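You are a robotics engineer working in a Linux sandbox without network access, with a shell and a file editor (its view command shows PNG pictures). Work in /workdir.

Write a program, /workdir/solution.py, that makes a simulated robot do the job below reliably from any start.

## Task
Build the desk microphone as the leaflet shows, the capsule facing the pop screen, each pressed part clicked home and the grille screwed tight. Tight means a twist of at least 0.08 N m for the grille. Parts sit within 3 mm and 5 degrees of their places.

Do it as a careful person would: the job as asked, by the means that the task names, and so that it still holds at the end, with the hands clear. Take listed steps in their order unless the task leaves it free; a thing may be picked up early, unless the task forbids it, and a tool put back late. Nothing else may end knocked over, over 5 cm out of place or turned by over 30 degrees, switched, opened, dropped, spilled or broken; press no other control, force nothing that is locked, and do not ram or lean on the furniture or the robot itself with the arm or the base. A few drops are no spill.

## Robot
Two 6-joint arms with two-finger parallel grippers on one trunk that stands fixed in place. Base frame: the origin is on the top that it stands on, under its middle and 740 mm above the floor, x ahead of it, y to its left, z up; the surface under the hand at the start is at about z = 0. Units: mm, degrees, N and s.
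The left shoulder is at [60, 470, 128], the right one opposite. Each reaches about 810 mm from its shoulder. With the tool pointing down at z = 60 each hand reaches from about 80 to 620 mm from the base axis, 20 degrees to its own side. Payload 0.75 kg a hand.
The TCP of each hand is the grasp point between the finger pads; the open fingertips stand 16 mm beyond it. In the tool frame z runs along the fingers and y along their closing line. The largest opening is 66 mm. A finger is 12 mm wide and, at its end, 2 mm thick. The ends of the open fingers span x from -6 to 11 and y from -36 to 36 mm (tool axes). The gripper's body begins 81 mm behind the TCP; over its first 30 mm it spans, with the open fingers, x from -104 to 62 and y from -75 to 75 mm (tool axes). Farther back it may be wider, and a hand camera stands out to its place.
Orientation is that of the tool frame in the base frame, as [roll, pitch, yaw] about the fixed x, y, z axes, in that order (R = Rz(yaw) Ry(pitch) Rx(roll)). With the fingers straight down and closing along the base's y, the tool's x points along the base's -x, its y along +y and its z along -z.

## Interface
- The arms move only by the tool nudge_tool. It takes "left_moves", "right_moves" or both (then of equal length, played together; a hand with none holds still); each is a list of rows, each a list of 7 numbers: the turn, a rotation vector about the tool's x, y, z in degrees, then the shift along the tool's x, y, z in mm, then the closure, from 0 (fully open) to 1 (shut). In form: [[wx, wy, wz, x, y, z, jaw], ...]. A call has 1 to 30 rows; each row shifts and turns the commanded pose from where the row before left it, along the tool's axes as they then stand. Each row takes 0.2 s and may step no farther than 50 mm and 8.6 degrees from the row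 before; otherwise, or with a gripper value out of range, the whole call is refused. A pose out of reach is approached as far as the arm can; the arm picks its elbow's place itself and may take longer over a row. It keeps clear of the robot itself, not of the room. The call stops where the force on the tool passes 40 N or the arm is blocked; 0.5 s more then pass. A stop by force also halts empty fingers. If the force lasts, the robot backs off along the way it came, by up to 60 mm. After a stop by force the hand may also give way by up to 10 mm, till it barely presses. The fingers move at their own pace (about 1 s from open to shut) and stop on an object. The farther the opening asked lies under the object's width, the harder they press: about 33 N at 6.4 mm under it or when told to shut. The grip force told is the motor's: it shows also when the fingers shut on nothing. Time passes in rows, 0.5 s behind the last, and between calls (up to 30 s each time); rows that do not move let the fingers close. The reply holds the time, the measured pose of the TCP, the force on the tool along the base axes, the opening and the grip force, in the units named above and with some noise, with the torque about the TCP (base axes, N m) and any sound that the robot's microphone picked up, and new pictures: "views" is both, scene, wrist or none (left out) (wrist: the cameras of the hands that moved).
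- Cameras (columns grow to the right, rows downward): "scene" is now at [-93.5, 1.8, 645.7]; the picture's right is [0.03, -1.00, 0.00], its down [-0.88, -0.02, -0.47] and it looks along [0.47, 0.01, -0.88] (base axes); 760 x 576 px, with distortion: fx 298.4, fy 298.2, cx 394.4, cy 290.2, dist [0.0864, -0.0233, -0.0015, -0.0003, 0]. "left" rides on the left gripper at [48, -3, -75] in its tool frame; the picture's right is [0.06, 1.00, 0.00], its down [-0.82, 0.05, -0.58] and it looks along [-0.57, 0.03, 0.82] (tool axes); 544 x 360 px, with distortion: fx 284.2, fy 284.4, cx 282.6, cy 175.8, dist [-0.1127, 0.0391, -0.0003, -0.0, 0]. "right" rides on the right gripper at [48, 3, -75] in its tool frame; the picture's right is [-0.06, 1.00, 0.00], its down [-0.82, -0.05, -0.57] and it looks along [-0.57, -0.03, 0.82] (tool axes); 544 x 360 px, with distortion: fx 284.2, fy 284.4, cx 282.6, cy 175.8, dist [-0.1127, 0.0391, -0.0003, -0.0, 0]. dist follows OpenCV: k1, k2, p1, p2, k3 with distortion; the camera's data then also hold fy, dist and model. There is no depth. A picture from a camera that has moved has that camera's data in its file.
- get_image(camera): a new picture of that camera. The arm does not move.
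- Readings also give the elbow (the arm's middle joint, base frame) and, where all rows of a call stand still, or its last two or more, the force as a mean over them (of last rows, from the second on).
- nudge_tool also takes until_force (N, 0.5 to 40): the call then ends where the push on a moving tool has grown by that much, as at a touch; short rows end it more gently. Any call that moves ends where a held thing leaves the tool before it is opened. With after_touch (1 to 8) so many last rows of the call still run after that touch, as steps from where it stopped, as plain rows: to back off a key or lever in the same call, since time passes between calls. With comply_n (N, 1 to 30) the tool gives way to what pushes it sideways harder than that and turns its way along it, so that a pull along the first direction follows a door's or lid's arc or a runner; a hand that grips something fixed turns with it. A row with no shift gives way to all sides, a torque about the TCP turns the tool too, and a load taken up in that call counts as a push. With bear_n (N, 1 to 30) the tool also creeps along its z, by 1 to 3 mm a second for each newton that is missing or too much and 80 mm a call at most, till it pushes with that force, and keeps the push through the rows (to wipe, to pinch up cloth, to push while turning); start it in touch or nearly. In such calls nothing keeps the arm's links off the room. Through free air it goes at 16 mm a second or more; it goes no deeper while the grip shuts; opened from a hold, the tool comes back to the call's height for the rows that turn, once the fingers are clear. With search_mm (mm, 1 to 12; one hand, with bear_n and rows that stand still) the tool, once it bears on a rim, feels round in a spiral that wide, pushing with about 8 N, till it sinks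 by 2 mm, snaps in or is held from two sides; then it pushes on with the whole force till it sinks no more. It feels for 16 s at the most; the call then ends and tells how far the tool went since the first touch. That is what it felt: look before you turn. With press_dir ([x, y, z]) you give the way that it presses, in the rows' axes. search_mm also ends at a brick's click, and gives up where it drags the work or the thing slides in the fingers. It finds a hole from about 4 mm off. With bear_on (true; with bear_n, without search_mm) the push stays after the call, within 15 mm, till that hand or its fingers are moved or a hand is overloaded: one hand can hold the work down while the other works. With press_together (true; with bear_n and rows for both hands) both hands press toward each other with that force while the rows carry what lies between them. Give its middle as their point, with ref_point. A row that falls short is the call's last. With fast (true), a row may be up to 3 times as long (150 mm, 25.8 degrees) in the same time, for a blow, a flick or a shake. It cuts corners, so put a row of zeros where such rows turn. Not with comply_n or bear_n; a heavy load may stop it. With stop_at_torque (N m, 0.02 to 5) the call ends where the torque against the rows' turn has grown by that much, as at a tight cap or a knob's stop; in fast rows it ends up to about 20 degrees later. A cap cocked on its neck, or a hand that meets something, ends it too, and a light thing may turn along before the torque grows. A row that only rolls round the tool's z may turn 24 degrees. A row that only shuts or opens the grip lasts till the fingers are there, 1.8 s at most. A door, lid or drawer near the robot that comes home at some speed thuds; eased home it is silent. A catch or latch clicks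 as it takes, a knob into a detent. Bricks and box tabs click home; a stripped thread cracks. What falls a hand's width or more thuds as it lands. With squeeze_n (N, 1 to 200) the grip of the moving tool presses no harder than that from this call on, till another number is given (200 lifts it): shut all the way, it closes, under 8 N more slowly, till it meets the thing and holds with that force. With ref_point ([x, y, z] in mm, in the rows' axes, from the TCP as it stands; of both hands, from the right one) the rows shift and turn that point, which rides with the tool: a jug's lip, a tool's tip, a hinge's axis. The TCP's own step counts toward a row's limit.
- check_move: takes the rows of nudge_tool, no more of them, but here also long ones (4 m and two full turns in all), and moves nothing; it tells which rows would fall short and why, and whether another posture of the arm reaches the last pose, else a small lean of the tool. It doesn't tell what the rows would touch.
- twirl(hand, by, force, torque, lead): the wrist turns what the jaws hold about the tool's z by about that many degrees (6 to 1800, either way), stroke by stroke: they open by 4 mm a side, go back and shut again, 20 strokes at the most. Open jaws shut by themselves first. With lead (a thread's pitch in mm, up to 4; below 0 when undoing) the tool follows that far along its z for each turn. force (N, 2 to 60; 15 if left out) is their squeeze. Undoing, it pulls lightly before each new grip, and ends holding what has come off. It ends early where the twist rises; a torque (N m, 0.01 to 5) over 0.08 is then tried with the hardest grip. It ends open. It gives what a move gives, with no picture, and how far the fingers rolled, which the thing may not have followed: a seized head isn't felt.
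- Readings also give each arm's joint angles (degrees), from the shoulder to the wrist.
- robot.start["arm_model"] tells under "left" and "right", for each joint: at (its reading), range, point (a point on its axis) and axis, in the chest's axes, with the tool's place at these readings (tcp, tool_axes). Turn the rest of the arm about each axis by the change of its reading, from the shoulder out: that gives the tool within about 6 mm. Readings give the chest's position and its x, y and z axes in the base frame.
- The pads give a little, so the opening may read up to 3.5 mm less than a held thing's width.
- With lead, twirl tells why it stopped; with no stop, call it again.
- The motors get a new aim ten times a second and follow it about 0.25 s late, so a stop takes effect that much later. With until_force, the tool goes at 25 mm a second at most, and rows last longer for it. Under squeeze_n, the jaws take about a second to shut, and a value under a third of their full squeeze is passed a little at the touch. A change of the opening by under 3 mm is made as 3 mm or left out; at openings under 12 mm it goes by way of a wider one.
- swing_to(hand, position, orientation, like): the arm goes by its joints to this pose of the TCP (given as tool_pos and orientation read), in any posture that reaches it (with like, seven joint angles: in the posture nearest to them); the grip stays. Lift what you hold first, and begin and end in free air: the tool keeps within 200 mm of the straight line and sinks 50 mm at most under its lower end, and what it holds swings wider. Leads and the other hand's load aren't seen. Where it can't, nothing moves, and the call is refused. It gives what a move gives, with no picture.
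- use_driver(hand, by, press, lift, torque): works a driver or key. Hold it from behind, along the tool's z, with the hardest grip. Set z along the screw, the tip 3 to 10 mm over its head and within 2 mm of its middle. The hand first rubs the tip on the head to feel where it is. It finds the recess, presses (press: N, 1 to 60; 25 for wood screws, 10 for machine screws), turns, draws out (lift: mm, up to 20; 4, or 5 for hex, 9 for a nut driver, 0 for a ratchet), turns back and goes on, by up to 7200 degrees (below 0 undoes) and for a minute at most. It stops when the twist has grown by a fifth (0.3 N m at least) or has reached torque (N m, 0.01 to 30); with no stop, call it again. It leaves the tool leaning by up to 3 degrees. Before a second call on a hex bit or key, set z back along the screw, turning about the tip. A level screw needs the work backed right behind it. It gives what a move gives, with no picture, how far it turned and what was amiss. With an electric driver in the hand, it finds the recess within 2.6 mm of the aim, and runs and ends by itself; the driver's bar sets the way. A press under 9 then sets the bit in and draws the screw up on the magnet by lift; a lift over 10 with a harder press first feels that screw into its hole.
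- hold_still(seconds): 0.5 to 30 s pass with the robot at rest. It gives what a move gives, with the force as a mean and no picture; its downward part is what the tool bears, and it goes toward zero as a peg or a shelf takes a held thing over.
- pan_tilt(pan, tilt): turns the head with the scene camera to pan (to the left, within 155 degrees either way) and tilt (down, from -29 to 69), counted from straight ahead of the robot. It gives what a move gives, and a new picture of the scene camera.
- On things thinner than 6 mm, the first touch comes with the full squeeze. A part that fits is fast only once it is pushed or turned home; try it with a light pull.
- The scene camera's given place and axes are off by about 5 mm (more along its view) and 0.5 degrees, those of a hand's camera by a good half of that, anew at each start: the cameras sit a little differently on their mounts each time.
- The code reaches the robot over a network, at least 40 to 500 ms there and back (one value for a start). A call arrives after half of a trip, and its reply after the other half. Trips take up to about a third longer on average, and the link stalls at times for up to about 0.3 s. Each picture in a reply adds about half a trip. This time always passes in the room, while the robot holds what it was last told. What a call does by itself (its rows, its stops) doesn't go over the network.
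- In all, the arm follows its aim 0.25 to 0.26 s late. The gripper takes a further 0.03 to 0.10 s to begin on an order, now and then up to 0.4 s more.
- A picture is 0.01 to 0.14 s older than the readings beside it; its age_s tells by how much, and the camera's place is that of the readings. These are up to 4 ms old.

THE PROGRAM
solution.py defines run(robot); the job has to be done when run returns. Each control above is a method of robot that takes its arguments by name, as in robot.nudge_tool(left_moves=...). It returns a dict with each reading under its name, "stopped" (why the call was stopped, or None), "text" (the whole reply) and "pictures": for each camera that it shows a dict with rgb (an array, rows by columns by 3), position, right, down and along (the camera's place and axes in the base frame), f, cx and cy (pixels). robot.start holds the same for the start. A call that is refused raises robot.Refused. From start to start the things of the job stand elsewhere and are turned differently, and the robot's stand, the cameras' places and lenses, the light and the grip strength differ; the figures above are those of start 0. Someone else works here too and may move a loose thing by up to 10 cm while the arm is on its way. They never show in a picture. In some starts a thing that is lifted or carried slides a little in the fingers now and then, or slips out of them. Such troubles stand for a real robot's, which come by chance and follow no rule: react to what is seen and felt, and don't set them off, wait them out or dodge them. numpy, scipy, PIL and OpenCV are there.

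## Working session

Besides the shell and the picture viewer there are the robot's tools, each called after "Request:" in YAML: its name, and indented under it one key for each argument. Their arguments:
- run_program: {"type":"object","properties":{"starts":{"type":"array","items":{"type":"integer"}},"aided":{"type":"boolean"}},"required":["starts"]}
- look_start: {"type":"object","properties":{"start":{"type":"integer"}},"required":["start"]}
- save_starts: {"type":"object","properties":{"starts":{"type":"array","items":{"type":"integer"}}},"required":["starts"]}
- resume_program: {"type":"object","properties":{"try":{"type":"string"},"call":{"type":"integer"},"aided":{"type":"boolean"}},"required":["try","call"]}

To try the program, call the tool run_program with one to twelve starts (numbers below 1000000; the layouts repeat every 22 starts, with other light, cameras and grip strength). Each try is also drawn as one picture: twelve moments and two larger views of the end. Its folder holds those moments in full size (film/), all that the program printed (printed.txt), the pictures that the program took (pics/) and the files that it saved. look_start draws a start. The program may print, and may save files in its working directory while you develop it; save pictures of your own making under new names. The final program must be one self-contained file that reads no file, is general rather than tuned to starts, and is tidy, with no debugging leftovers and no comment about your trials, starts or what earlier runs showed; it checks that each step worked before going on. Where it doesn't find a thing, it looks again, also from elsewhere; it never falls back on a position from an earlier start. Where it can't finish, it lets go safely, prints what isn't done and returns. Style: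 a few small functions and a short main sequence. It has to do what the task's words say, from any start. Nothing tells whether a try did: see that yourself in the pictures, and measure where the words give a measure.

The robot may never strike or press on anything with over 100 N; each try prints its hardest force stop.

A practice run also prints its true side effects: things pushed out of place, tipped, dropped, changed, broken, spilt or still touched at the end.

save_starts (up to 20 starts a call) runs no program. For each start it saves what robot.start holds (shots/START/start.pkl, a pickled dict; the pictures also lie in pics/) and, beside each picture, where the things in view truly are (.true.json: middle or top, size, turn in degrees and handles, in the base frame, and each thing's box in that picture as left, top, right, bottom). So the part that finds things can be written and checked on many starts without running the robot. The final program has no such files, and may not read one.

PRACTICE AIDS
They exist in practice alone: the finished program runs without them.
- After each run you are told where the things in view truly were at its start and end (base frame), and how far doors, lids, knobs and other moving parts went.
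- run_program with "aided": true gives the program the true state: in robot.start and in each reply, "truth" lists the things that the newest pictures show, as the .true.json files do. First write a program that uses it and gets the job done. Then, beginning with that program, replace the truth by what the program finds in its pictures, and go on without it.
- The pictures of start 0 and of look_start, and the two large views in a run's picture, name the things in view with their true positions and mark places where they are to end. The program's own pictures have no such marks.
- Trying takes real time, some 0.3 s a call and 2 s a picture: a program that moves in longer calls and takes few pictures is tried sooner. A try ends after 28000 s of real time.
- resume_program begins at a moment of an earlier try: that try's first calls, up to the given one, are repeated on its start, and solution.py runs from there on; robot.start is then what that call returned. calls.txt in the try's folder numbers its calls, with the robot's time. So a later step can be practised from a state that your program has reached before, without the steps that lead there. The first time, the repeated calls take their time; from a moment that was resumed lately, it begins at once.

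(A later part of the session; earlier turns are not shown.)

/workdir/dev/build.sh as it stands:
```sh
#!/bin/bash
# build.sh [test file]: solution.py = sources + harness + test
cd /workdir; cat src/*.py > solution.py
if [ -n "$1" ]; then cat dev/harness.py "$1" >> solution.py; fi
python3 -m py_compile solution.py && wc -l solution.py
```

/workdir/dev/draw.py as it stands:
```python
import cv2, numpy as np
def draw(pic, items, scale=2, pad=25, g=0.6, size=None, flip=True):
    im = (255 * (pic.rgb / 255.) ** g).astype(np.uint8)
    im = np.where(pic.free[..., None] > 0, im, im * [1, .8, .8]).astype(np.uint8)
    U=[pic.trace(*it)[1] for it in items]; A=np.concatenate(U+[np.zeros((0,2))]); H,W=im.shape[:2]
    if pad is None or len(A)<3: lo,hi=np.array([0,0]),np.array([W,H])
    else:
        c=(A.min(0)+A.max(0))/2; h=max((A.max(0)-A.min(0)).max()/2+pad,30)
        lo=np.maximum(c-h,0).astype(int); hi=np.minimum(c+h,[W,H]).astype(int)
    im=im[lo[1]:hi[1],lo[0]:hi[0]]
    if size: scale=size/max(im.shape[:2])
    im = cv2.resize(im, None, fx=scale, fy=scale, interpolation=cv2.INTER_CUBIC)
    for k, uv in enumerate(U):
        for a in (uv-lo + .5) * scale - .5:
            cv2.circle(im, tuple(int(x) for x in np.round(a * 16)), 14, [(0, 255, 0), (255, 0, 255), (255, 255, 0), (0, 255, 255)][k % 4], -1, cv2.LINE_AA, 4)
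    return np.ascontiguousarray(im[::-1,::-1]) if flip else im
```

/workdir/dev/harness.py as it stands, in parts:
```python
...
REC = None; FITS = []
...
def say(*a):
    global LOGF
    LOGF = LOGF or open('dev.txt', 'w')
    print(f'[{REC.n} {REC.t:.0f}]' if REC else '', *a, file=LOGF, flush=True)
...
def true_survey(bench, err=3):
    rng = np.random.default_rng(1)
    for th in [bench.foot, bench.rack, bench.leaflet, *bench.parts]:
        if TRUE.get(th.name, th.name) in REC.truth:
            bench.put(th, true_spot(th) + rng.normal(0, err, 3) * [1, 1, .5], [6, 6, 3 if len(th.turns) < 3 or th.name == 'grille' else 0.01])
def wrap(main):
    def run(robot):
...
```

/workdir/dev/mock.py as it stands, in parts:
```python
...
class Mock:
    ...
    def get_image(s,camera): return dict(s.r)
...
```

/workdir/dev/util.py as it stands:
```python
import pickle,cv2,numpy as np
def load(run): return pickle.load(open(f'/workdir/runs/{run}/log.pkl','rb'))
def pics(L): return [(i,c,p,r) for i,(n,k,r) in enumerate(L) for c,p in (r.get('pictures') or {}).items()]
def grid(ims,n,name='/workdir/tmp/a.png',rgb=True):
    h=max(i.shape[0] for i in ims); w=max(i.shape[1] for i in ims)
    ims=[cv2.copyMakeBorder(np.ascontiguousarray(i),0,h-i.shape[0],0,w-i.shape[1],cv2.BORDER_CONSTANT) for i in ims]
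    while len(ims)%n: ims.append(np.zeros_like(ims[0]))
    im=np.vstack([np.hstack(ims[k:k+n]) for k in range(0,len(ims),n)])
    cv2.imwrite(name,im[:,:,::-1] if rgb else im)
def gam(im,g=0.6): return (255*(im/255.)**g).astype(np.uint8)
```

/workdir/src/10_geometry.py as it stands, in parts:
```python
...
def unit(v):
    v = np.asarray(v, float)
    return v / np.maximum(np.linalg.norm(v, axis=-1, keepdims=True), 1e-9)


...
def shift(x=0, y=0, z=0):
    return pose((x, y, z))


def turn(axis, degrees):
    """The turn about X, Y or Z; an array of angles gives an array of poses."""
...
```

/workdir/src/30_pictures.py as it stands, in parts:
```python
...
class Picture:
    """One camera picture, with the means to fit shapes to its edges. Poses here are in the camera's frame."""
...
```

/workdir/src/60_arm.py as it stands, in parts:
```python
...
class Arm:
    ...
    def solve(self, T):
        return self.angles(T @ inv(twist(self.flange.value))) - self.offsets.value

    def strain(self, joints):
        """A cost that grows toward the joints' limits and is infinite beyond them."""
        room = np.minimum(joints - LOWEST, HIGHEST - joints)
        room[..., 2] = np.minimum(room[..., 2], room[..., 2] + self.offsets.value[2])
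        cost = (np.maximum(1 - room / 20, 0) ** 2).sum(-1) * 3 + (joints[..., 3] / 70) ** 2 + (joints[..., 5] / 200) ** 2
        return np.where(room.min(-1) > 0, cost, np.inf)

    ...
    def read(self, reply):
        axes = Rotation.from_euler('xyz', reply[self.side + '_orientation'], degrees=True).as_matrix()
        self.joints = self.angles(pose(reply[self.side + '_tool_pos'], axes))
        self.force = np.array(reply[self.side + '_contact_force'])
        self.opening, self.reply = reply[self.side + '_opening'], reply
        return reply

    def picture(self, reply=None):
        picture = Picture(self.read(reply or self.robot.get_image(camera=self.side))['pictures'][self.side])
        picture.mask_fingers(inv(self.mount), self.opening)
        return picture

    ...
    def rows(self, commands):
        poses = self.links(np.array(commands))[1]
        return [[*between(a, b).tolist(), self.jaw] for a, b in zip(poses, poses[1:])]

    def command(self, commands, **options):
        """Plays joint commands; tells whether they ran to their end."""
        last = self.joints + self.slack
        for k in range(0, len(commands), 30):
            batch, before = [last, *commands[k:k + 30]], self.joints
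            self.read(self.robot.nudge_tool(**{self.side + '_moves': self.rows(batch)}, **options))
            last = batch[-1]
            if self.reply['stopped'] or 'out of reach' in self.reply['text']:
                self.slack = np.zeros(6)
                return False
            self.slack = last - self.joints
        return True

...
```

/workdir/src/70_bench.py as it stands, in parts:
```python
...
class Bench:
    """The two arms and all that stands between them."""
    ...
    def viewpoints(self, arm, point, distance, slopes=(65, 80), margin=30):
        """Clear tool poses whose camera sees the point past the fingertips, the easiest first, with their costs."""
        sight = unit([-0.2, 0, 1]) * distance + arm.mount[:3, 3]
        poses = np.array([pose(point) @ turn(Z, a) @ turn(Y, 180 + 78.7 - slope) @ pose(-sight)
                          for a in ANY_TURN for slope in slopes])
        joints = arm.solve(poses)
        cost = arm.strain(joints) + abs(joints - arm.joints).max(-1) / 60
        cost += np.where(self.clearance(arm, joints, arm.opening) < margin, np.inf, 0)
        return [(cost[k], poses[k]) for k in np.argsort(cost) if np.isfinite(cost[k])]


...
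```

Request:
run_program:
  starts: [5,6,8]
  aided: true

```text
start 5: the program ran to its end; ended at 7 s after 3 calls; force stops 0; side effects: none; picture: runs/010_start5/film.png
truly, at the start (base frame, mm): microphone foot middle [136.0, -16.0, 37.0], turned -90.0 degrees; stem tube middle [315.0, -156.0, 15.0], turned -103.0 degrees; rubber damper middle [160.0, 233.0, 6.0], turned 119.0 degrees; brass band middle [311.0, 14.0, 5.0], turned 148.0 degrees; body sleeve middle [307.0, 134.0, 32.0], turned 1.0 degrees; gain knob middle [345.0, -249.0, 9.0], turned 95.0 degrees; bottom cup middle [418.0, 223.0, 13.0], turned 6.0 degrees; circuit board middle [269.0, -235.0, 37.0], turned -89.0 degrees; capsule deck middle [236.0, -159.0, 12.0], turned -174.0 degrees; capsule middle [5.0, -117.0, 6.0], turned 130.0 degrees; grille middle [156.0, -264.0, 25.0], turned -115.0 degrees; pop screen middle [270.0, -340.0, 109.0], turned -89.0 degrees; microphone leaflet middle [478.0, -40.0, 133.0], turned -90.0 degrees; parts rack middle [270.0, -290.0, 10.0], turned -89.0 degrees
truly, at the end (base frame, mm): microphone foot middle [136.0, -16.0, 37.0], turned -90.0 degrees; stem tube middle [315.0, -156.0, 15.0], turned -103.0 degrees; rubber damper middle [160.0, 233.0, 6.0], turned 119.0 degrees; brass band middle [311.0, 14.0, 5.0], turned 148.0 degrees; body sleeve middle [307.0, 134.0, 32.0], turned 1.0 degrees; gain knob middle [345.0, -249.0, 9.0], turned 95.0 degrees; circuit board middle [269.0, -235.0, 37.0], turned -89.0 degrees; capsule deck middle [236.0, -159.0, 12.0], turned -174.0 degrees; capsule middle [5.0, -117.0, 6.0], turned 130.0 degrees; grille middle [156.0, -264.0, 25.0], turned -115.0 degrees; pop screen middle [270.0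, -340.0, 109.0], turned -89.0 degrees; parts rack middle [270.0, -290.0, 10.0], turned -89.0 degrees; microphone leaflet middle [478.0, -40.0, 133.0], turned -90.0 degrees
^^^^^^^^^^^^
  File "solution.py", line 736, in look
    picture = picture or arm.picture()
                         ~~~~~~~~~~~^^
  File "solution.py", line 577, in picture
    picture = Picture(self.read(reply or self.robot.get_image(camera=self.side))['pictures'][self.side])
                      ~~~~~~~~~^^^^^^^^^^^^^^^^^^^^^^^^^^^^^^^^^^^^^^^^^^^^^^^^^
  File "solution.py", line 570, in read
    axes = Rotation.from_euler('xyz', reply[self.side + '_orientation'], degrees=True).as_matrix()
                                      ~~~~~^^^^^^^^^^^^^^^^^^^^^^^^^^^^
KeyError: 'left_orientation'

calls 3 time 6.7 cpu 1

start 6: the program ran to its end; ended at 8 s after 3 calls; force stops 0; side effects: none; picture: runs/010_start6/film.png
truly, at the start (base frame, mm): microphone foot middle [157.0, 103.0, 37.0], turned -166.0 degrees; stem tube middle [132.0, -22.0, 15.0], turned -78.0 degrees; rubber damper middle [213.0, -271.0, 6.0], turned -122.0 degrees; brass band middle [207.0, -110.0, 5.0], turned 173.0 degrees; body sleeve middle [-38.0, -116.0, 32.0], turned -166.0 degrees; gain knob middle [282.0, 287.0, 9.0], turned -132.0 degrees; bottom cup middle [333.0, -145.0, 13.0], turned 169.0 degrees; circuit board middle [-3.0, 188.0, 37.0], turned 98.0 degrees; capsule deck middle [-7.0, 105.0, 12.0], turned -89.0 degrees; capsule middle [256.0, 408.0, 6.0], turned 20.0 degrees; grille middle [163.0, 327.0, 25.0], turned -179.0 degrees; pop screen middle [-17.0, 292.0, 109.0], turned 98.0 degrees
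truly, at the end (base frame, mm): microphone foot middle [157.0, 103.0, 37.0], turned -166.0 degrees; stem tube middle [132.0, -22.0, 15.0], turned -78.0 degrees; rubber damper middle [213.0, -271.0, 6.0], turned -122.0 degrees; brass band middle [207.0, -110.0, 5.0], turned 173.0 degrees; body sleeve middle [-38.0, -116.0, 32.0], turned -166.0 degrees; gain knob middle [282.0, 287.0, 9.0], turned -132.0 degrees; bottom cup middle [333.0, -145.0, 13.0], turned 169.0 degrees; circuit board middle [-3.0, 188.0, 37.0], turned 98.0 degrees; capsule deck middle [-7.0, 105.0, 12.0], turned -89.0 degrees; capsule middle [256.0, 408.0, 6.0], turned 20.0 degrees; grille middle [163.0, 327.0, 25.0], turned -179.0 degrees; pop screen middle [-17.0, 292.0, 109.0], turned 98.0 degrees; parts rack middle [-11.0, 242.0, 10.0], turned 98.0 degrees
^^^^^^^^^^^^
  File "solution.py", line 736, in look
    picture = picture or arm.picture()
                         ~~~~~~~~~~~^^
  File "solution.py", line 577, in picture
    picture = Picture(self.read(reply or self.robot.get_image(camera=self.side))['pictures'][self.side])
                      ~~~~~~~~~^^^^^^^^^^^^^^^^^^^^^^^^^^^^^^^^^^^^^^^^^^^^^^^^^
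  File "solution.py", line 570, in read
    axes = Rotation.from_euler('xyz', reply[self.side + '_orientation'], degrees=True).as_matrix()
                                      ~~~~~^^^^^^^^^^^^^^^^^^^^^^^^^^^^
KeyError: 'left_orientation'

calls 3 time 7.5 cpu 1

start 8: the program ran to its end; ended at 4 s after 2 calls; force stops 0; side effects: none; picture: runs/010_start8/film.png
truly, at the start (base frame, mm): microphone foot middle [117.0, 129.0, 37.0], turned 8.0 degrees; stem tube middle [261.0, 130.0, 15.0], turned 100.0 degrees; rubber damper middle [-24.0, 243.0, 6.0], turned -54.0 degrees; brass band middle [90.0, 335.0, 5.0], turned 152.0 degrees; body sleeve middle [172.0, -13.0, 32.0], turned 25.0 degrees; gain knob middle [-26.0, -321.0, 9.0], turned 171.0 degrees; bottom cup middle [210.0, 365.0, 13.0], turned -121.0 degrees; circuit board middle [110.0, -114.0, 37.0], turned -103.0 degrees; capsule deck middle [-19.0, -114.0, 12.0], turned -116.0 degrees; capsule middle [248.0, -103.0, 6.0], turned -5.0 degrees; grille middle [146.0, -329.0, 25.0], turned -118.0 degrees; pop screen middle [86.0, -216.0, 109.0], turned -103.0 degrees; microphone leaflet middle [454.0, 76.0, 133.0], turned -87.0 degrees
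truly, at the end (base frame, mm): microphone foot middle [117.0, 129.0, 37.0], turned 8.0 degrees; stem tube middle [261.0, 130.0, 15.0], turned 100.0 degrees; rubber damper middle [-24.0, 243.0, 6.0], turned -54.0 degrees; brass band middle [90.0, 335.0, 5.0], turned 152.0 degrees; body sleeve middle [172.0, -13.0, 32.0], turned 25.0 degrees; gain knob middle [-26.0, -321.0, 9.0], turned 171.0 degrees; bottom cup middle [210.0, 365.0, 13.0], turned -121.0 degrees; circuit board middle [110.0, -114.0, 37.0], turned -103.0 degrees; capsule deck middle [-19.0, -114.0, 12.0], turned -116.0 degrees; capsule middle [248.0, -103.0, 6.0], turned -5.0 degrees; grille middle [146.0, -329.0, 25.0], turned -118.0 degrees; pop screen middle [86.0, -216.0, 109.0], turned -103.0 degrees; microphone leaflet middle [454.0, 76.0, 133.0], turned -87.0 degrees; parts rack middle [98.0, -167.0, 10.0], turned -103.0 degrees
^^^^^^^^^^^^
  File "solution.py", line 736, in look
    picture = picture or arm.picture()
                         ~~~~~~~~~~~^^
  File "solution.py", line 577, in picture
    picture = Picture(self.read(reply or self.robot.get_image(camera=self.side))['pictures'][self.side])
                      ~~~~~~~~~^^^^^^^^^^^^^^^^^^^^^^^^^^^^^^^^^^^^^^^^^^^^^^^^^
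  File "solution.py", line 570, in read
    axes = Rotation.from_euler('xyz', reply[self.side + '_orientation'], degrees=True).as_matrix()
                                      ~~~~~^^^^^^^^^^^^^^^^^^^^^^^^^^^^
KeyError: 'left_orientation'

calls 2 time 3.4 cpu 1
```

```bash
cd /workdir && python3 - <<'E'
import re
p='src/60_arm.py'; s=open(p).read()
s=s.replace("""    def picture(self, reply=None):
        picture = Picture(self.read(reply or self.robot.get_image(camera=self.side))['pictures'][self.side])
""","""    def picture(self):
        self.command([self.joints + self.slack], views='wrist')
        picture = Picture(self.reply['pictures'][self.side])
""")
s=s.replace("batch, before = [last, *commands[k:k + 30]], self.joints","batch = [last, *commands[k:k + 30]]")
open(p,'w').write(s)
p='dev/harness.py'; s=open(p).read()
s=s.replace("""    rng = np.random.default_rng(1)
""","""    rng = np.random.default_rng(1)
    for lay in pickle.load(open('/workdir/dev/layouts.pkl', 'rb')):
        if all(np.abs(np.array(lay[n]['centre']) - t['centre']).max() < 3 for n, t in REC.truth.items() if n in lay):
            for n in lay: REC.truth.setdefault(n, lay[n])
""")
open(p,'w').write(s)
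import json,glob,pickle,numpy as np
LAY=[]
for k in range(22):
    d={}
    for n in (k,k+22):
        for f in glob.glob(f'shots/{n}/pics/*.true.json'):
            for t in json.load(open(f))['things']: d.setdefault(t['name'],t)
    if 'parts rack' not in d:
        a,b=np.array(d['circuit board']['centre']),np.array(d['pop screen']['centre']); c=a+(b-a)*55/105
        d['parts rack']=dict(name='parts rack',centre=[c[0],c[1],10],yaw=d['pop screen']['yaw']); print(k,'rack derived')
    if len(d)<14: print(k,len(d),set(LAY[0])-set(d))
    LAY.append(d)
pickle.dump(LAY,open('dev/layouts.pkl','wb'))
E
dev/build.sh dev/t1.py
```

```text
6 13 {'microphone leaflet'}
8 rack derived
15 13 {'microphone leaflet'}
16 13 {'microphone leaflet'}
854 solution.py
```

Request:
run_program:
  starts: [5,6,8]
  aided: true

```text
start 5: the program ran to its end; ended at 221 s after 84 calls; force stops 0; side effects: none; picture: runs/011_start5/film.png
truly, at the start (base frame, mm): microphone foot middle [136.0, -16.0, 37.0], turned -90.0 degrees; stem tube middle [315.0, -156.0, 15.0], turned -103.0 degrees; rubber damper middle [160.0, 233.0, 6.0], turned 119.0 degrees; brass band middle [311.0, 14.0, 5.0], turned 148.0 degrees; body sleeve middle [307.0, 134.0, 32.0], turned 1.0 degrees; gain knob middle [345.0, -249.0, 9.0], turned 95.0 degrees; bottom cup middle [418.0, 223.0, 13.0], turned 6.0 degrees; circuit board middle [269.0, -235.0, 37.0], turned -89.0 degrees; capsule deck middle [236.0, -159.0, 12.0], turned -174.0 degrees; capsule middle [5.0, -117.0, 6.0], turned 130.0 degrees; grille middle [156.0, -264.0, 25.0], turned -115.0 degrees; pop screen middle [270.0, -340.0, 109.0], turned -89.0 degrees; microphone leaflet middle [478.0, -40.0, 133.0], turned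 -90.0 degrees; parts rack middle [270.0, -290.0, 10.0], turned -89.0 degrees
truly, at the end (base frame, mm): microphone foot middle [136.0, -16.0, 37.0], turned -90.0 degrees; stem tube middle [315.0, -156.0, 15.0], turned -103.0 degrees; rubber damper middle [160.0, 233.0, 6.0], turned 119.0 degrees; brass band middle [311.0, 14.0, 5.0], turned 148.0 degrees; body sleeve middle [307.0, 134.0, 32.0], turned 1.0 degrees; gain knob middle [345.0, -249.0, 9.0], turned 95.0 degrees; bottom cup middle [418.0, 223.0, 13.0], turned 6.0 degrees; circuit board middle [269.0, -235.0, 37.0], turned -89.0 degrees; capsule deck middle [236.0, -159.0, 12.0], turned -174.0 degrees; capsule middle [5.0, -117.0, 6.0], turned 130.0 degrees; grille middle [150.0, -182.0, 25.0], turned 21.0 degrees; pop screen middle [270.0, -340.0, 109.0], turned -89.0 degrees; parts rack middle [270.0, -290.0, 10.0], turned -89.0 degrees; microphone leaflet middle [478.0, -40.0, 133.0], turned -90.0 degrees
calls 84 time 220.7 cpu 20

start 6: the program ran to its end; ended at 87 s after 29 calls; force stops 0; side effects: none; picture: runs/011_start6/film.png
truly, at the start (base frame, mm): microphone foot middle [157.0, 103.0, 37.0], turned -166.0 degrees; stem tube middle [132.0, -22.0, 15.0], turned -78.0 degrees; rubber damper middle [213.0, -271.0, 6.0], turned -122.0 degrees; brass band middle [207.0, -110.0, 5.0], turned 173.0 degrees; body sleeve middle [-38.0, -116.0, 32.0], turned -166.0 degrees; gain knob middle [282.0, 287.0, 9.0], turned -132.0 degrees; bottom cup middle [333.0, -145.0, 13.0], turned 169.0 degrees; circuit board middle [-3.0, 188.0, 37.0], turned 98.0 degrees; capsule deck middle [-7.0, 105.0, 12.0], turned -89.0 degrees; capsule middle [256.0, 408.0, 6.0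], turned 20.0 degrees; grille middle [163.0, 327.0, 25.0], turned -179.0 degrees; pop screen middle [-17.0, 292.0, 109.0], turned 98.0 degrees
truly, at the end (base frame, mm): microphone foot middle [157.0, 103.0, 37.0], turned -166.0 degrees; stem tube middle [132.0, -22.0, 15.0], turned -78.0 degrees; rubber damper middle [213.0, -271.0, 6.0], turned -122.0 degrees; brass band middle [207.0, -110.0, 5.0], turned 173.0 degrees; body sleeve middle [-38.0, -116.0, 32.0], turned -166.0 degrees; gain knob middle [282.0, 287.0, 9.0], turned -132.0 degrees; bottom cup middle [333.0, -145.0, 13.0], turned 169.0 degrees; circuit board middle [-3.0, 188.0, 37.0], turned 98.0 degrees; capsule deck middle [-7.0, 105.0, 12.0], turned -89.0 degrees; capsule middle [256.0, 408.0, 6.0], turned 20.0 degrees; grille middle [163.0, 327.0, 25.0], turned -179.0 degrees; pop screen middle [-17.0, 292.0, 109.0], turned 98.0 degrees; parts rack middle [-11.0, 242.0, 10.0], turned 98.0 degrees
t call last):
  File "solution.py", line 827, in run
    try: main(REC)
         ~~~~^^^^^
  File "solution.py", line 851, in main
    seen.append(T); b.go(arm, T); say('miss', between(T, arm.tool()), arm.joints)
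                    ~~~~^^^^^^^^
  File "solution.py", line 731, in go
    arm.follow(self.route(arm, arm.solve(target), margin))
    ~~~~~~~~~~^^^^^^^^^^^^^^^^^^^^^^^^^^^^^^^^^^^^^^^^^^^^
  File "solution.py", line 618, in follow
    raise Trouble(f'the {self.side} arm was stopped: {self.reply["stopped"] or "out of reach"}')
<run_path>.Trouble: the left arm was stopped: out of reach

calls 29 time 86.5 cpu 10

start 8: the program ran to its end; ended at 49 s after 20 calls; force stops 0; side effects: none; picture: runs/011_start8/film.png
truly, at the start (base frame, mm): microphone foot middle [117.0, 129.0, 37.0], turned 8.0 degrees; stem tube middle [261.0, 130.0, 15.0], turned 100.0 degrees; rubber damper middle [-24.0, 243.0, 6.0], turned -54.0 degrees; brass band middle [90.0, 335.0, 5.0], turned 152.0 degrees; body sleeve middle [172.0, -13.0, 32.0], turned 25.0 degrees; gain knob middle [-26.0, -321.0, 9.0], turned 171.0 degrees; bottom cup middle [210.0, 365.0, 13.0], turned -121.0 degrees; circuit board middle [110.0, -114.0, 37.0], turned -103.0 degrees; capsule deck middle [-19.0, -114.0, 12.0], turned -116.0 degrees; capsule middle [248.0, -103.0, 6.0], turned -5.0 degrees; grille middle [146.0, -329.0, 25.0], turned -118.0 degrees; pop screen middle [86.0, -216.0, 109.0], turned -103.0 degrees; microphone leaflet middle [454.0, 76.0, 133.0], turned -87.0 degrees
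truly, at the end (base frame, mm): microphone foot middle [117.0, 129.0, 37.0], turned 8.0 degrees; stem tube middle [261.0, 130.0, 15.0], turned 100.0 degrees; rubber damper middle [-24.0, 243.0, 6.0], turned -54.0 degrees; brass band middle [90.0, 335.0, 5.0], turned 152.0 degrees; body sleeve middle [172.0, -13.0, 32.0], turned 25.0 degrees; gain knob middle [-26.0, -321.0, 9.0], turned 171.0 degrees; bottom cup middle [210.0, 365.0, 13.0], turned -121.0 degrees; circuit board middle [110.0, -114.0, 37.0], turned -103.0 degrees; capsule deck middle [-19.0, -114.0, 12.0], turned -116.0 degrees; capsule middle [248.0, -103.0, 6.0], turned -5.0 degrees; grille middle [146.0, -329.0, 25.0], turned -118.0 degrees; pop screen middle [86.0, -216.0, 109.0], turned -103.0 degrees; microphone leaflet middle [454.0, 76.0, 133.0], turned -87.0 degrees
t call last):
  File "solution.py", line 827, in run
    try: main(REC)
         ~~~~^^^^^
  File "solution.py", line 851, in main
    seen.append(T); b.go(arm, T); say('miss', between(T, arm.tool()), arm.joints)
                    ~~~~^^^^^^^^
  File "solution.py", line 731, in go
    arm.follow(self.route(arm, arm.solve(target), margin))
    ~~~~~~~~~~^^^^^^^^^^^^^^^^^^^^^^^^^^^^^^^^^^^^^^^^^^^^
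  File "solution.py", line 618, in follow
    raise Trouble(f'the {self.side} arm was stopped: {self.reply["stopped"] or "out of reach"}')
<run_path>.Trouble: the left arm was stopped: out of reach

calls 20 time 49.3 cpu 5
```

```bash
cd /workdir && cat > dev/fits.py <<'E'
import sys,glob; sys.path.insert(0,'/workdir/dev')
from util import *
run=glob.glob(f'/workdir/runs/{sys.argv[1]}*')[0]; fs=sorted(glob.glob(run+'/fits/*.jpg'))
idx=eval(sys.argv[2]) if len(sys.argv)>2 else range(len(fs)); n=int(sys.argv[3]) if len(sys.argv)>3 else 6; sz=int(sys.argv[4]) if len(sys.argv)>4 else 270
ims=[cv2.imread(fs[k]) for k in idx if k<len(fs)]
grid([cv2.resize(i,None,fx=sz/400,fy=sz/400,interpolation=cv2.INTER_AREA) for i in ims],n,rgb=False)
E
cut -c1-150 runs/011_start5/dev.txt | head -42; python3 - <<'E'
import pickle
for n in (6,8):
    L=pickle.load(open(f'/workdir/runs/011_start{n}/calls.pkl','rb')); print(L[-1][2]['text'][:500]); print(L[-2][2]['left_joint angles'],L[-1][2]['left_joint angles'],len(L[-1][1]['left_moves'])); print(list(L[-1][2]))
E
python3 dev/fits.py 011_start5 "range(0,36)"
```

```text
[0 0] left mount [-28.14 -26.41  83.55  48.43  -1.24 -76.45]
[0 0] right mount [-26.81 -28.42  90.1   46.69   2.45 -68.27]
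[2 7] miss [-0.79  0.4   0.1  -0.15 -1.4   5.12] [83.86 16.27 68.27 -3.11 90.38 23.64]
[3 8]   fit0 look foot q=0.68 d [  1.75   2.59   1.14 -17.66  16.3   -3.11] prior [ 4.   5.1  5.4 35.5 35.  23.2] 0.6s
[3 8] [ 0.3  -0.29 -0.08  2.01 -2.04 -0.2 ] [0.86 1.   1.54 0.73 1.04 2.55] [1.33 1.57 0.85]
[4 12] miss [-0.12  0.08  0.31 -0.9   0.63 -0.81] [63.67 28.93 64.32 21.31 93.95 78.63]
[5 12]   fit1 look foot q=0.63 d [-0.22  0.73 -0.13  0.68 -0.69  0.7 ] prior [0.6 1.3 0.5 1.9 2.1 3. ] 0.3s
[5 12] [ 0.2  -0.16 -0.17  2.03 -2.24 -1.57] [0.68 0.68 1.1  0.36 0.76 1.14] [ 2.18 -0.75 -0.35]
[6 19] miss [ 0.2   0.21 -0.56 -0.25  0.7   0.6 ] [ 86.31  34.68  49.63 -10.08 102.3  -62.45]
[7 20]   fit2 look foot q=0.61 d [ 0.26 -0.14 -0.06  0.6   0.24  0.44] prior [0.5 0.7 0.4 1.5 1.2 1.2] 0.3s
[7 20] [ 0.12 -0.03 -0.36  2.14 -2.03 -1.96] [0.66 0.5  0.82 0.23 0.44 0.93] [ 2.18 -0.69 -0.68]
[8 24] miss [ 0.51 -0.73  0.32 -2.01 -0.58 -2.8 ] [ 64.97   0.03 121.55  -0.88  68.86   6.19]
[9 25]   fit3 look rubber damper q=0.76 d [-0.02 -0.07  0.04 -4.2  -2.96  0.68] prior [0.3 0.3 1.  6.8 6.7 1.2] 0.2s
[9 25] rubber damper [ 5.09 -0.89 -0.44] [ 0.24 -0.3   0.1   2.16 -2.25 -1.89]
[10 30] miss [-0.46  0.71 -0.25 -0.36  3.08  5.57] [26.82 21.9  89.32  7.21 74.95 71.09]
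[11 31]   fit4 look bottom cup q=0.33 d [-0.07  0.01 -0.61  5.76 -5.7   0.3 ] prior [0.3 0.3 3.2 6.8 7.  0.7] 0.4s
[11 31] bottom cup [-2.35 -0.77  0.01] [ 0.24 -0.3   0.1   2.16 -2.25 -1.89]
[12 35] miss [-0.21  0.15  0.28  3.79 -0.15 -0.56] [ 18.75   0.89 132.79  58.    30.98  90.7 ]
[13 36]   fit5 look bottom cup q=0.39 d [-0.09  0.    0.28  4.43 -5.02  0.44] prior [0.4 0.5 3.1 7.1 7.3 1.3] 0.4s
[13 36] bottom cup [-2.35 -0.77  0.01] [ 0.24 -0.3   0.1   2.16 -2.25 -1.89]
[15 48] miss [ 0.68  0.16 -0.36 -0.12 -0.88  2.86] [ 54.98   5.46 128.02 -60.28  40.27 -77.55]
[16 49]   fit6 look bottom cup q=0.38 d [ 0.02 -0.16 -1.07  5.56 -5.19  0.83] prior [0.6 0.4 3.1 7.  7.3 1.3] 0.4s
[16 49] bottom cup [-2.35 -0.77  0.01] [ 0.24 -0.3   0.1   2.16 -2.25 -1.89]
[18 60] miss [ 0.21  0.48 -0.02  1.35 -1.84  0.73] [24.08 38.23 65.42 13.15 97.81 40.19]
[19 61]   fit7 look bottom cup q=0.36 d [-0.09 -0.03 -0.53  6.62 -6.23  0.46] prior [0.4 0.3 3.2 6.8 7.  0.9] 0.4s
[19 61] bottom cup [-2.35 -0.77  0.01] [ 0.24 -0.3   0.1   2.16 -2.25 -1.89]
[20 66] miss [-0.12 -0.57  0.26 -1.71 -0.12  2.23] [ 55.71  34.24  70.82   6.35  76.17 100.3 ]
[21 67]   fit8 look brass band q=0.77 d [ 0.04  0.01  0.44 -6.41 -6.93  0.22] prior [0.3 0.3 1.  6.7 7.7 1. ] 0.3s
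[21 67] brass band [-2.68 -5.07 -0.26] [ 0.69 -0.28  0.11  2.14 -2.24 -1.87]
[22 70] miss [ 0.34  0.14  0.25 -0.46 -0.14  0.35] [44.97 16.92 93.46  7.1  74.26 74.28]
[23 70]   fit9 look body sleeve q=0.70 d [-0.06  0.04 -0.13  1.48 -5.74  0.73] prior [0.3 0.3 0.9 6.7 6.5 0.7] 0.3s
[23 70] body sleeve [-0.1  -3.65  0.33] [ 0.64 -0.47  0.5   2.1  -2.39 -1.81]
[25 78] miss [ 0.6   1.3  -0.01  1.98 -1.77  5.54] [ 77.28  10.03  75.69   1.79  89.57 -27.63]
[26 79]   fit10 look foot q=0.71 d [-0.54 -0.96  1.5   8.    1.22 -2.03] prior [ 4.1  5.1  4.6 35.6 34.9 22.4] 0.6s
[26 79] [ 0.78 -0.11 -0.11 -0.5  -0.88  2.01] [0.68 0.7  1.16 0.64 0.96 1.29] [-1.73  0.18 -0.79]
[27 83] miss [ 0.3   0.27 -0.36  0.98  2.83  1.5 ] [ 75.24  29.09  57.52   6.84 100.88  44.36]
[28 84]   fit11 look foot q=0.65 d [ 0.19 -0.4   0.16  0.98  0.21  0.35] prior [0.7 0.6 0.4 1.6 1.5 1.7] 0.3s
[28 84] [ 0.63 -0.39  0.41 -0.39 -1.42  1.81] [0.45 0.57 0.94 0.39 0.64 1.05] [-1.41  0.23 -0.65]
[29 88] miss [ 0.01  0.17  0.05 -1.73  0.16  0.69] [62.4   7.83 94.39 24.25 73.09 99.84]
[30 89]   fit12 look foot q=0.55 d [-0.08 -0.1  -0.05  0.76  0.17 -0.19] prior [0.5 0.4 0.3 1.5 1.  1.3] 0.3s
[30 89] [ 0.55 -0.22  0.11 -0.4  -1.21  1.42] [0.37 0.36 0.56 0.3  0.39 0.88] [-0.78  0.1  -0.33]
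[31 92] miss [-0.58  0.77  0.14  4.26  0.26 -1.07] [ 29.1   10.29 104.8    9.27  70.79  54.97]
time: 86.5
left_tool_pos: [63.2, 487.6, 233.2]
left_orientation: [178.6, -8.6, 95.4]
left_contact_force: [0.0, -0.4, 2.3]
left_moment: [0.09, 0.01, 0.0]
left_opening: 66.0
left_grasp_force: 0.2
left_joint angles: [84.5, -67.9, 0.0, 131.3, -1.7, 125.2, -1.1]
left_elbow: [35.0, 724.1, 295.8]
left hand out of reach, approached as far as the arm can: row 22 (row 22: joint 5 at its end (1 is at the shoulder); short by 14.0 mm and 3.0 degrees)
right_tool_pos: [333.0, -474.1, 306.5]
right_orientation: 
[117.7, 29.0, 0.0, 83.1, -25.6, 97.5, -46.9] [84.5, -67.9, 0.0, 131.3, -1.7, 125.2, -1.1] 30
['stopped', 'text', 'time', 'left_tool_pos', 'left_orientation', 'left_contact_force', 'left_moment', 'left_opening', 'left_grasp_force', 'left_joint angles', 'left_elbow', 'left hand out of reach, approached as far as the arm can', 'right_tool_pos', 'right_orientation', 'right_contact_force', 'right_moment', 'right_opening', 'right_grasp_force', 'right_joint angles', 'right_elbow', "left joints allow a turn about the tool's z of", 'chest position', 'chest axes', 'head pan, tilt', 'truth']
time: 49.3
left_tool_pos: [68.6, 308.8, 68.3]
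left_orientation: [179.7, -10.1, 26.4]
left_contact_force: [0.8, -0.2, 1.9]
left_moment: [0.0, -0.06, -0.02]
left_opening: 66.0
left_grasp_force: 0.1
left_joint angles: [97.5, -25.8, 0.0, 147.8, -9.6, 63.8, -51.5]
left_elbow: [69.9, 546.0, 424.2]
left hand out of reach, approached as far as the arm can: row 8 (row 8: the arm would meet the robot's body; short by 6.0 mm and 1.0 degrees)
right_tool_pos: [395.9, -469.8, 203.9]
right_orientation: [-179.8
[52.2, -36.4, 0.0, 150.8, -10.8, 60.0, -125.2] [97.5, -25.8, 0.0, 147.8, -9.6, 63.8, -51.5] 8
['stopped', 'text', 'time', 'left_tool_pos', 'left_orientation', 'left_contact_force', 'left_moment', 'left_opening', 'left_grasp_force', 'left_joint angles', 'left_elbow', 'left hand out of reach, approached as far as the arm can', 'right_tool_pos', 'right_orientation', 'right_contact_force', 'right_moment', 'right_opening', 'right_grasp_force', 'right_joint angles', 'right_elbow', "left joints allow a turn about the tool's z of", 'chest position', 'chest axes', 'head pan, tilt', 'truth']
```

View /workdir/tmp/a.png

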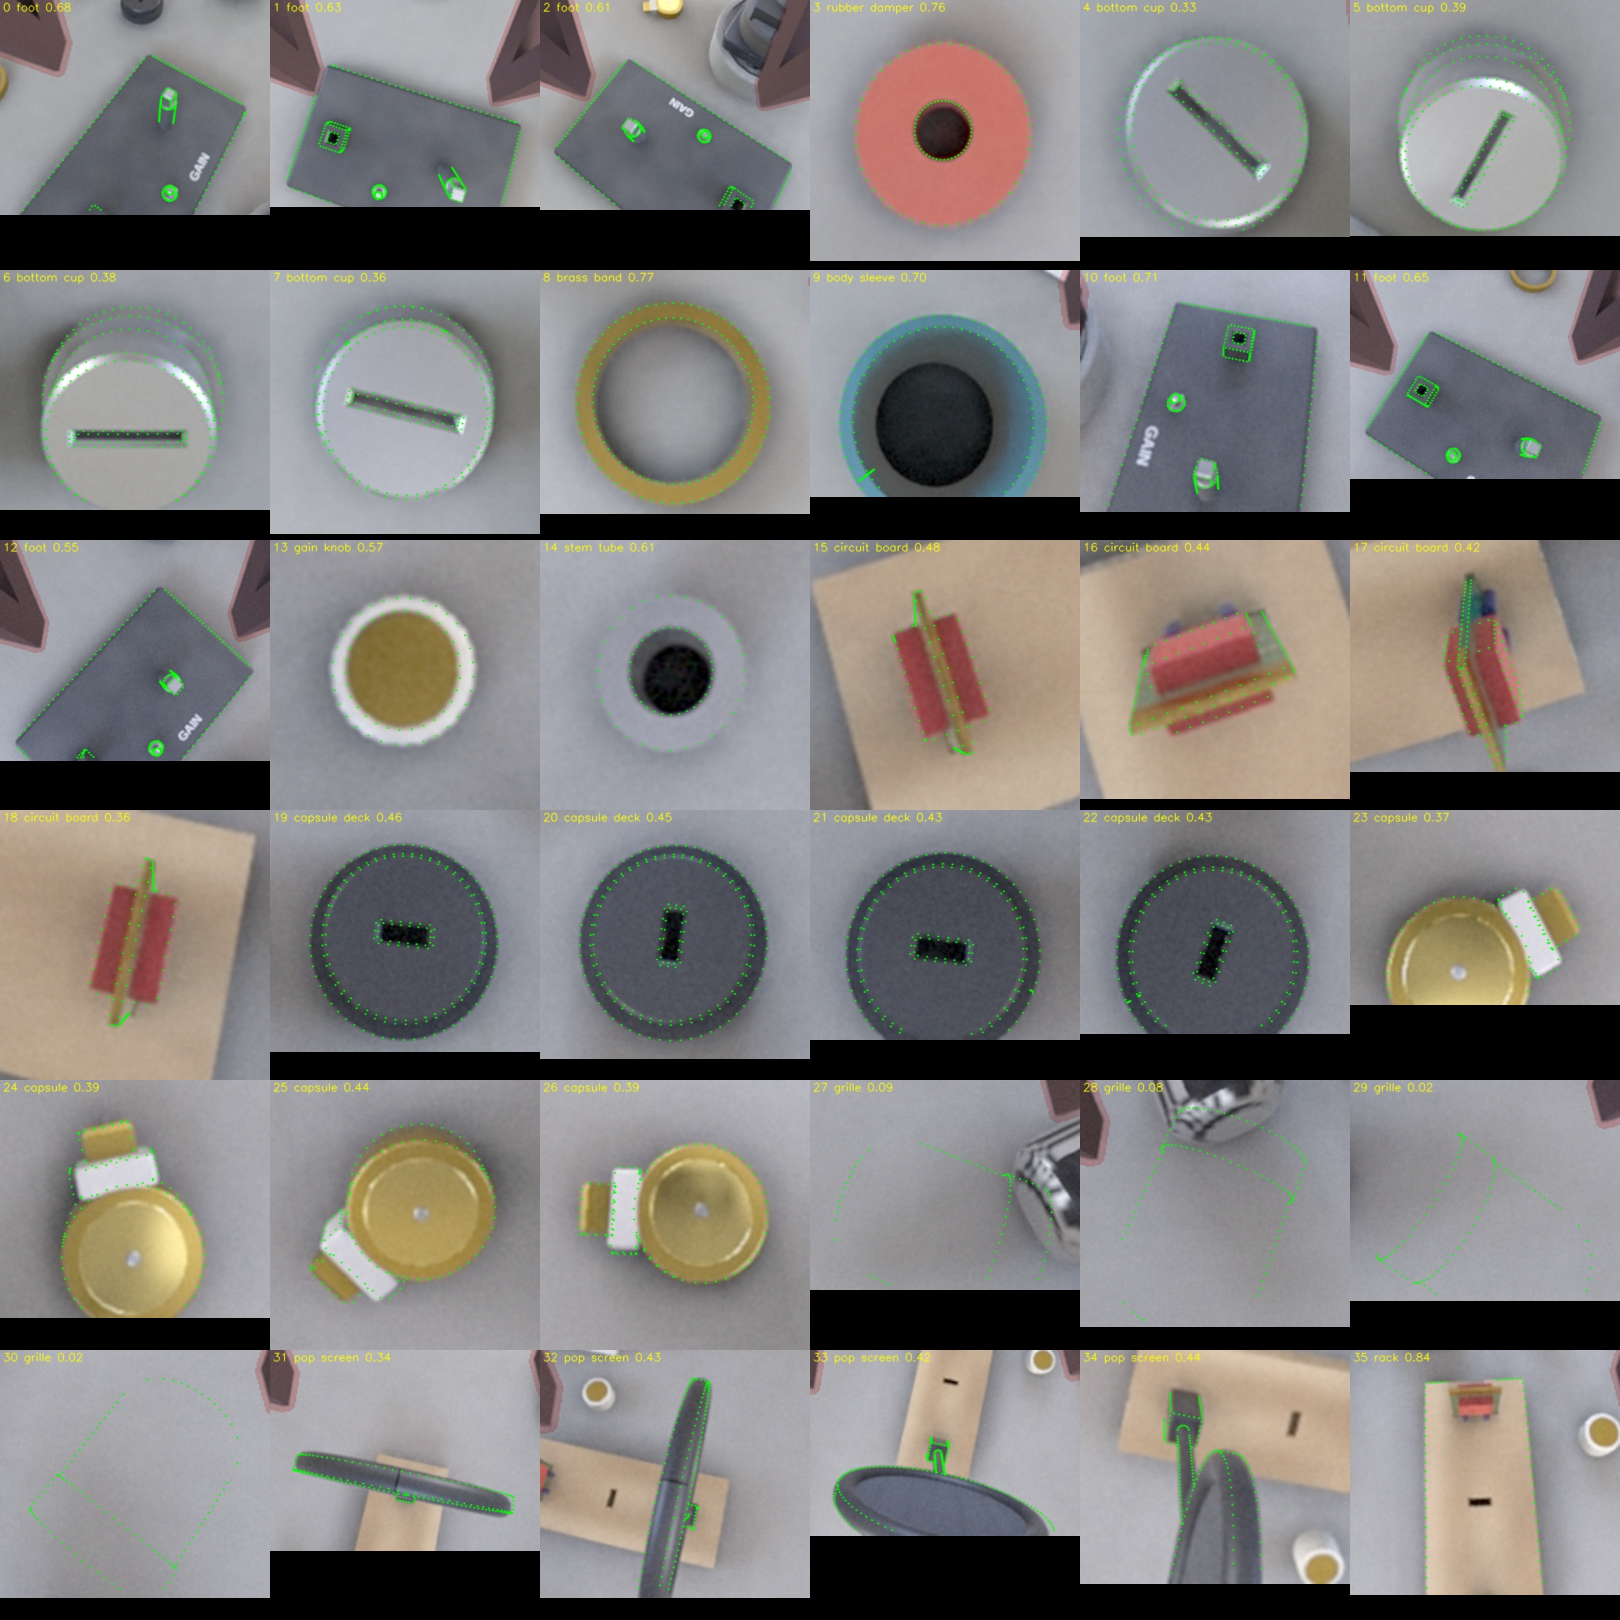

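```bash
cd /workdir && python3 - <<'E'
p='src/70_bench.py'; s=open(p).read()
s=s.replace("unit([-0.2, 0, 1])","turn(Y, -16)[:3, 2]").replace("turn(Y, 180 + 78.7 - slope)","turn(Y, 106 + slope)")
open(p,'w').write(s)
E
cat > dev/t2.py <<'E'
import re
def main(robot):
    b = Bench(robot); arm = b.arms[0]; arm.flange.belief.mean[arm.flange.index] = 0
    out = []; rng = np.random.default_rng(int(robot.start['left_tool_pos'][0]*10)); say(robot.start['arm_model'])
    for k in range(260):
        pole = k % 2
        c = np.array([0, 0]) if pole else np.array([60, 470]); az = rng.uniform(20, 150) if pole else rng.uniform(-140, 0)
        z = rng.choice([18, 18, 30, 60, 100, 150, 220]); yaw = rng.uniform(-180, 180); tilt = rng.choice([0, 0, 15, -15, 30, -30, -45])
        P = np.array([shift(*c, z) @ turn(Z, az) @ shift(r) @ turn(Z, yaw) @ turn(Y, 180 + tilt) for r in np.linspace(260, 60, 21)])
        Q = arm.solve(P); ok = np.isfinite(arm.strain(Q)); n = 21 if ok.all() else ok.argmin()
        if n < 8 or np.abs(np.diff(Q[:n], axis=0)).max() > 20: continue
        mid = Q[0] * [1, 0, 0, 1, 1, 1] + [0, -14, 90, 0, 0, 0]
        path = [arm.joints, *np.linspace(arm.joints, mid, 5)[1:], *np.linspace(mid, Q[0], 4)[1:], *Q[1:n]]
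        try: r = robot.check_move(left_moves=arm.rows(path))
        except robot.Refused as e: say('refused', e); continue
        out.append((pole, np.array(path[1:]), r['text']))
        if k < 12: say(r['text'])
    pickle.dump(out, open('probe.pkl', 'wb'))
run = wrap(main)
E
dev/build.sh dev/t2.py
```

```text
850 solution.py
```

Request:
run_program:
  starts: [5]

```text
start 5: the program ran to its end; ended at 31 s after 228 calls; force stops 0; side effects: none; picture: runs/012_start5/film.png
truly, at the start (base frame, mm): microphone foot middle [136.0, -16.0, 37.0], turned -90.0 degrees; stem tube middle [315.0, -156.0, 15.0], turned -103.0 degrees; rubber damper middle [160.0, 233.0, 6.0], turned 119.0 degrees; brass band middle [311.0, 14.0, 5.0], turned 148.0 degrees; body sleeve middle [307.0, 134.0, 32.0], turned 1.0 degrees; gain knob middle [345.0, -249.0, 9.0], turned 95.0 degrees; bottom cup middle [418.0, 223.0, 13.0], turned 6.0 degrees; circuit board middle [269.0, -235.0, 37.0], turned -89.0 degrees; capsule deck middle [236.0, -159.0, 12.0], turned -174.0 degrees; capsule middle [5.0, -117.0, 6.0], turned 130.0 degrees; grille middle [156.0, -264.0, 25.0], turned -115.0 degrees; pop screen middle [270.0, -340.0, 109.0], turned -89.0 degrees; microphone leaflet middle [478.0, -40.0, 133.0], turned -90.0 degrees; parts rack middle [270.0, -290.0, 10.0], turned -89.0 degrees
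truly, at the end (base frame, mm): microphone foot middle [136.0, -16.0, 37.0], turned -90.0 degrees; stem tube middle [315.0, -156.0, 15.0], turned -103.0 degrees; rubber damper middle [160.0, 233.0, 6.0], turned 119.0 degrees; brass band middle [311.0, 14.0, 5.0], turned 148.0 degrees; body sleeve middle [307.0, 134.0, 32.0], turned 1.0 degrees; gain knob middle [345.0, -249.0, 9.0], turned 95.0 degrees; bottom cup middle [418.0, 223.0, 13.0], turned 6.0 degrees; circuit board middle [269.0, -235.0, 37.0], turned -89.0 degrees; capsule deck middle [236.0, -159.0, 12.0], turned -174.0 degrees; capsule middle [5.0, -117.0, 6.0], turned 130.0 degrees; grille middle [156.0, -264.0, 25.0], turned -115.0 degrees; pop screen middle [270.0, -340.0, 109.0], turned -89.0 degrees; microphone leaflet middle [478.0, -40.0, 133.0], turned -90.0 degrees; parts rack middle [270.0, -290.0, 10.0], turned -89.0 degrees
calls 228 time 0.0 cpu 2
```

```bash
cd /workdir && sed -n 2,6p runs/012_start5/dev.txt | cut -c1-600; cat > dev/load.py <<'E'
import sys,glob,pickle; sys.path.insert(0,'/workdir/dev')
from util import *
from mock import Mock
for f in sorted(glob.glob('/workdir/src/*.py')): exec(compile(open(f).read(),f,'exec'))
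np.set_printoptions(precision=2, suppress=True, linewidth=200)
from draw import draw
LAY=pickle.load(open('/workdir/dev/layouts.pkl','rb'))
E
cat > tmp/p1.py <<'E'
exec(open('/workdir/dev/load.py').read())
import re,collections
O=pickle.load(open('runs/012_start5/probe.pkl','rb'))
print(collections.Counter(re.sub(r'[\d.]+','N',t)[:110] for _,_,t in O).most_common(8))
E
python3 tmp/p1.py
```

```text
[1 0] left hand would fall short: row 19, 20, 21, 22, 23, 24, 25, 26, 27 (row 19: the arm would meet the robot's body; short by 7.0 mm and 0.0 degrees; no clear posture reaches the last pose from here)
[2 0] left hand would fall short: row 12, 13, 14, 15, 16, 17, 18, 19, 20 (row 12: the arm would meet the robot's body; short by 5.0 mm and 0.0 degrees; no clear posture reaches the last pose from here)
[3 0] left hand would fall short: row 25, 26, 27 (row 25: the arm would meet the robot's body; short by 12.0 mm and 0.0 degrees; no clear posture reaches the last pose from here)
[4 0] left hand would fall short: row 16, 17, 18, 19, 20, 21, 22, 23, 24, 25, 26, 27 (row 16: the arm would meet the robot's body; short by 9.0 mm and 0.0 degrees; no clear posture reaches the last pose from here)
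[5 0] left hand would fall short: row 21, 22, 23, 24, 25, 26, 27 (row 21: the arm would meet the robot's body; short by 6.0 mm and 0.0 degrees; no clear posture reaches the last pose from here; it does with the tool turned by [-15.0, 3.0, 0.0] degrees about the base axes)
[('every row is in reach', 47), ("left hand would fall short: row N, N, N, N, N (row N: the arm would meet the robot's body; short by N mm and N", 20), ("left hand would fall short: row N, N, N, N, N, N (row N: the arm would meet the robot's body; short by N mm an", 19), ("left hand would fall short: row N, N, N, N, N, N, N, N, N (row N: the arm would meet the robot's body; short b", 16), ("left hand would fall short: row N, N, N, N, N, N, N, N (row N: the arm would meet the robot's body; short by N", 16), ("left hand would fall short: row N, N, N, N, N, N, N (row N: the arm would meet the robot's body; short by N mm", 15), ("left hand would fall short: row N, N, N (row N: the arm would meet the robot's body; short by N mm and N degre", 14), ("left hand would fall short: row N, N, N, N, N, N, N, N, N, N, N, N (row N: the arm would meet the robot's body", 14)]
```

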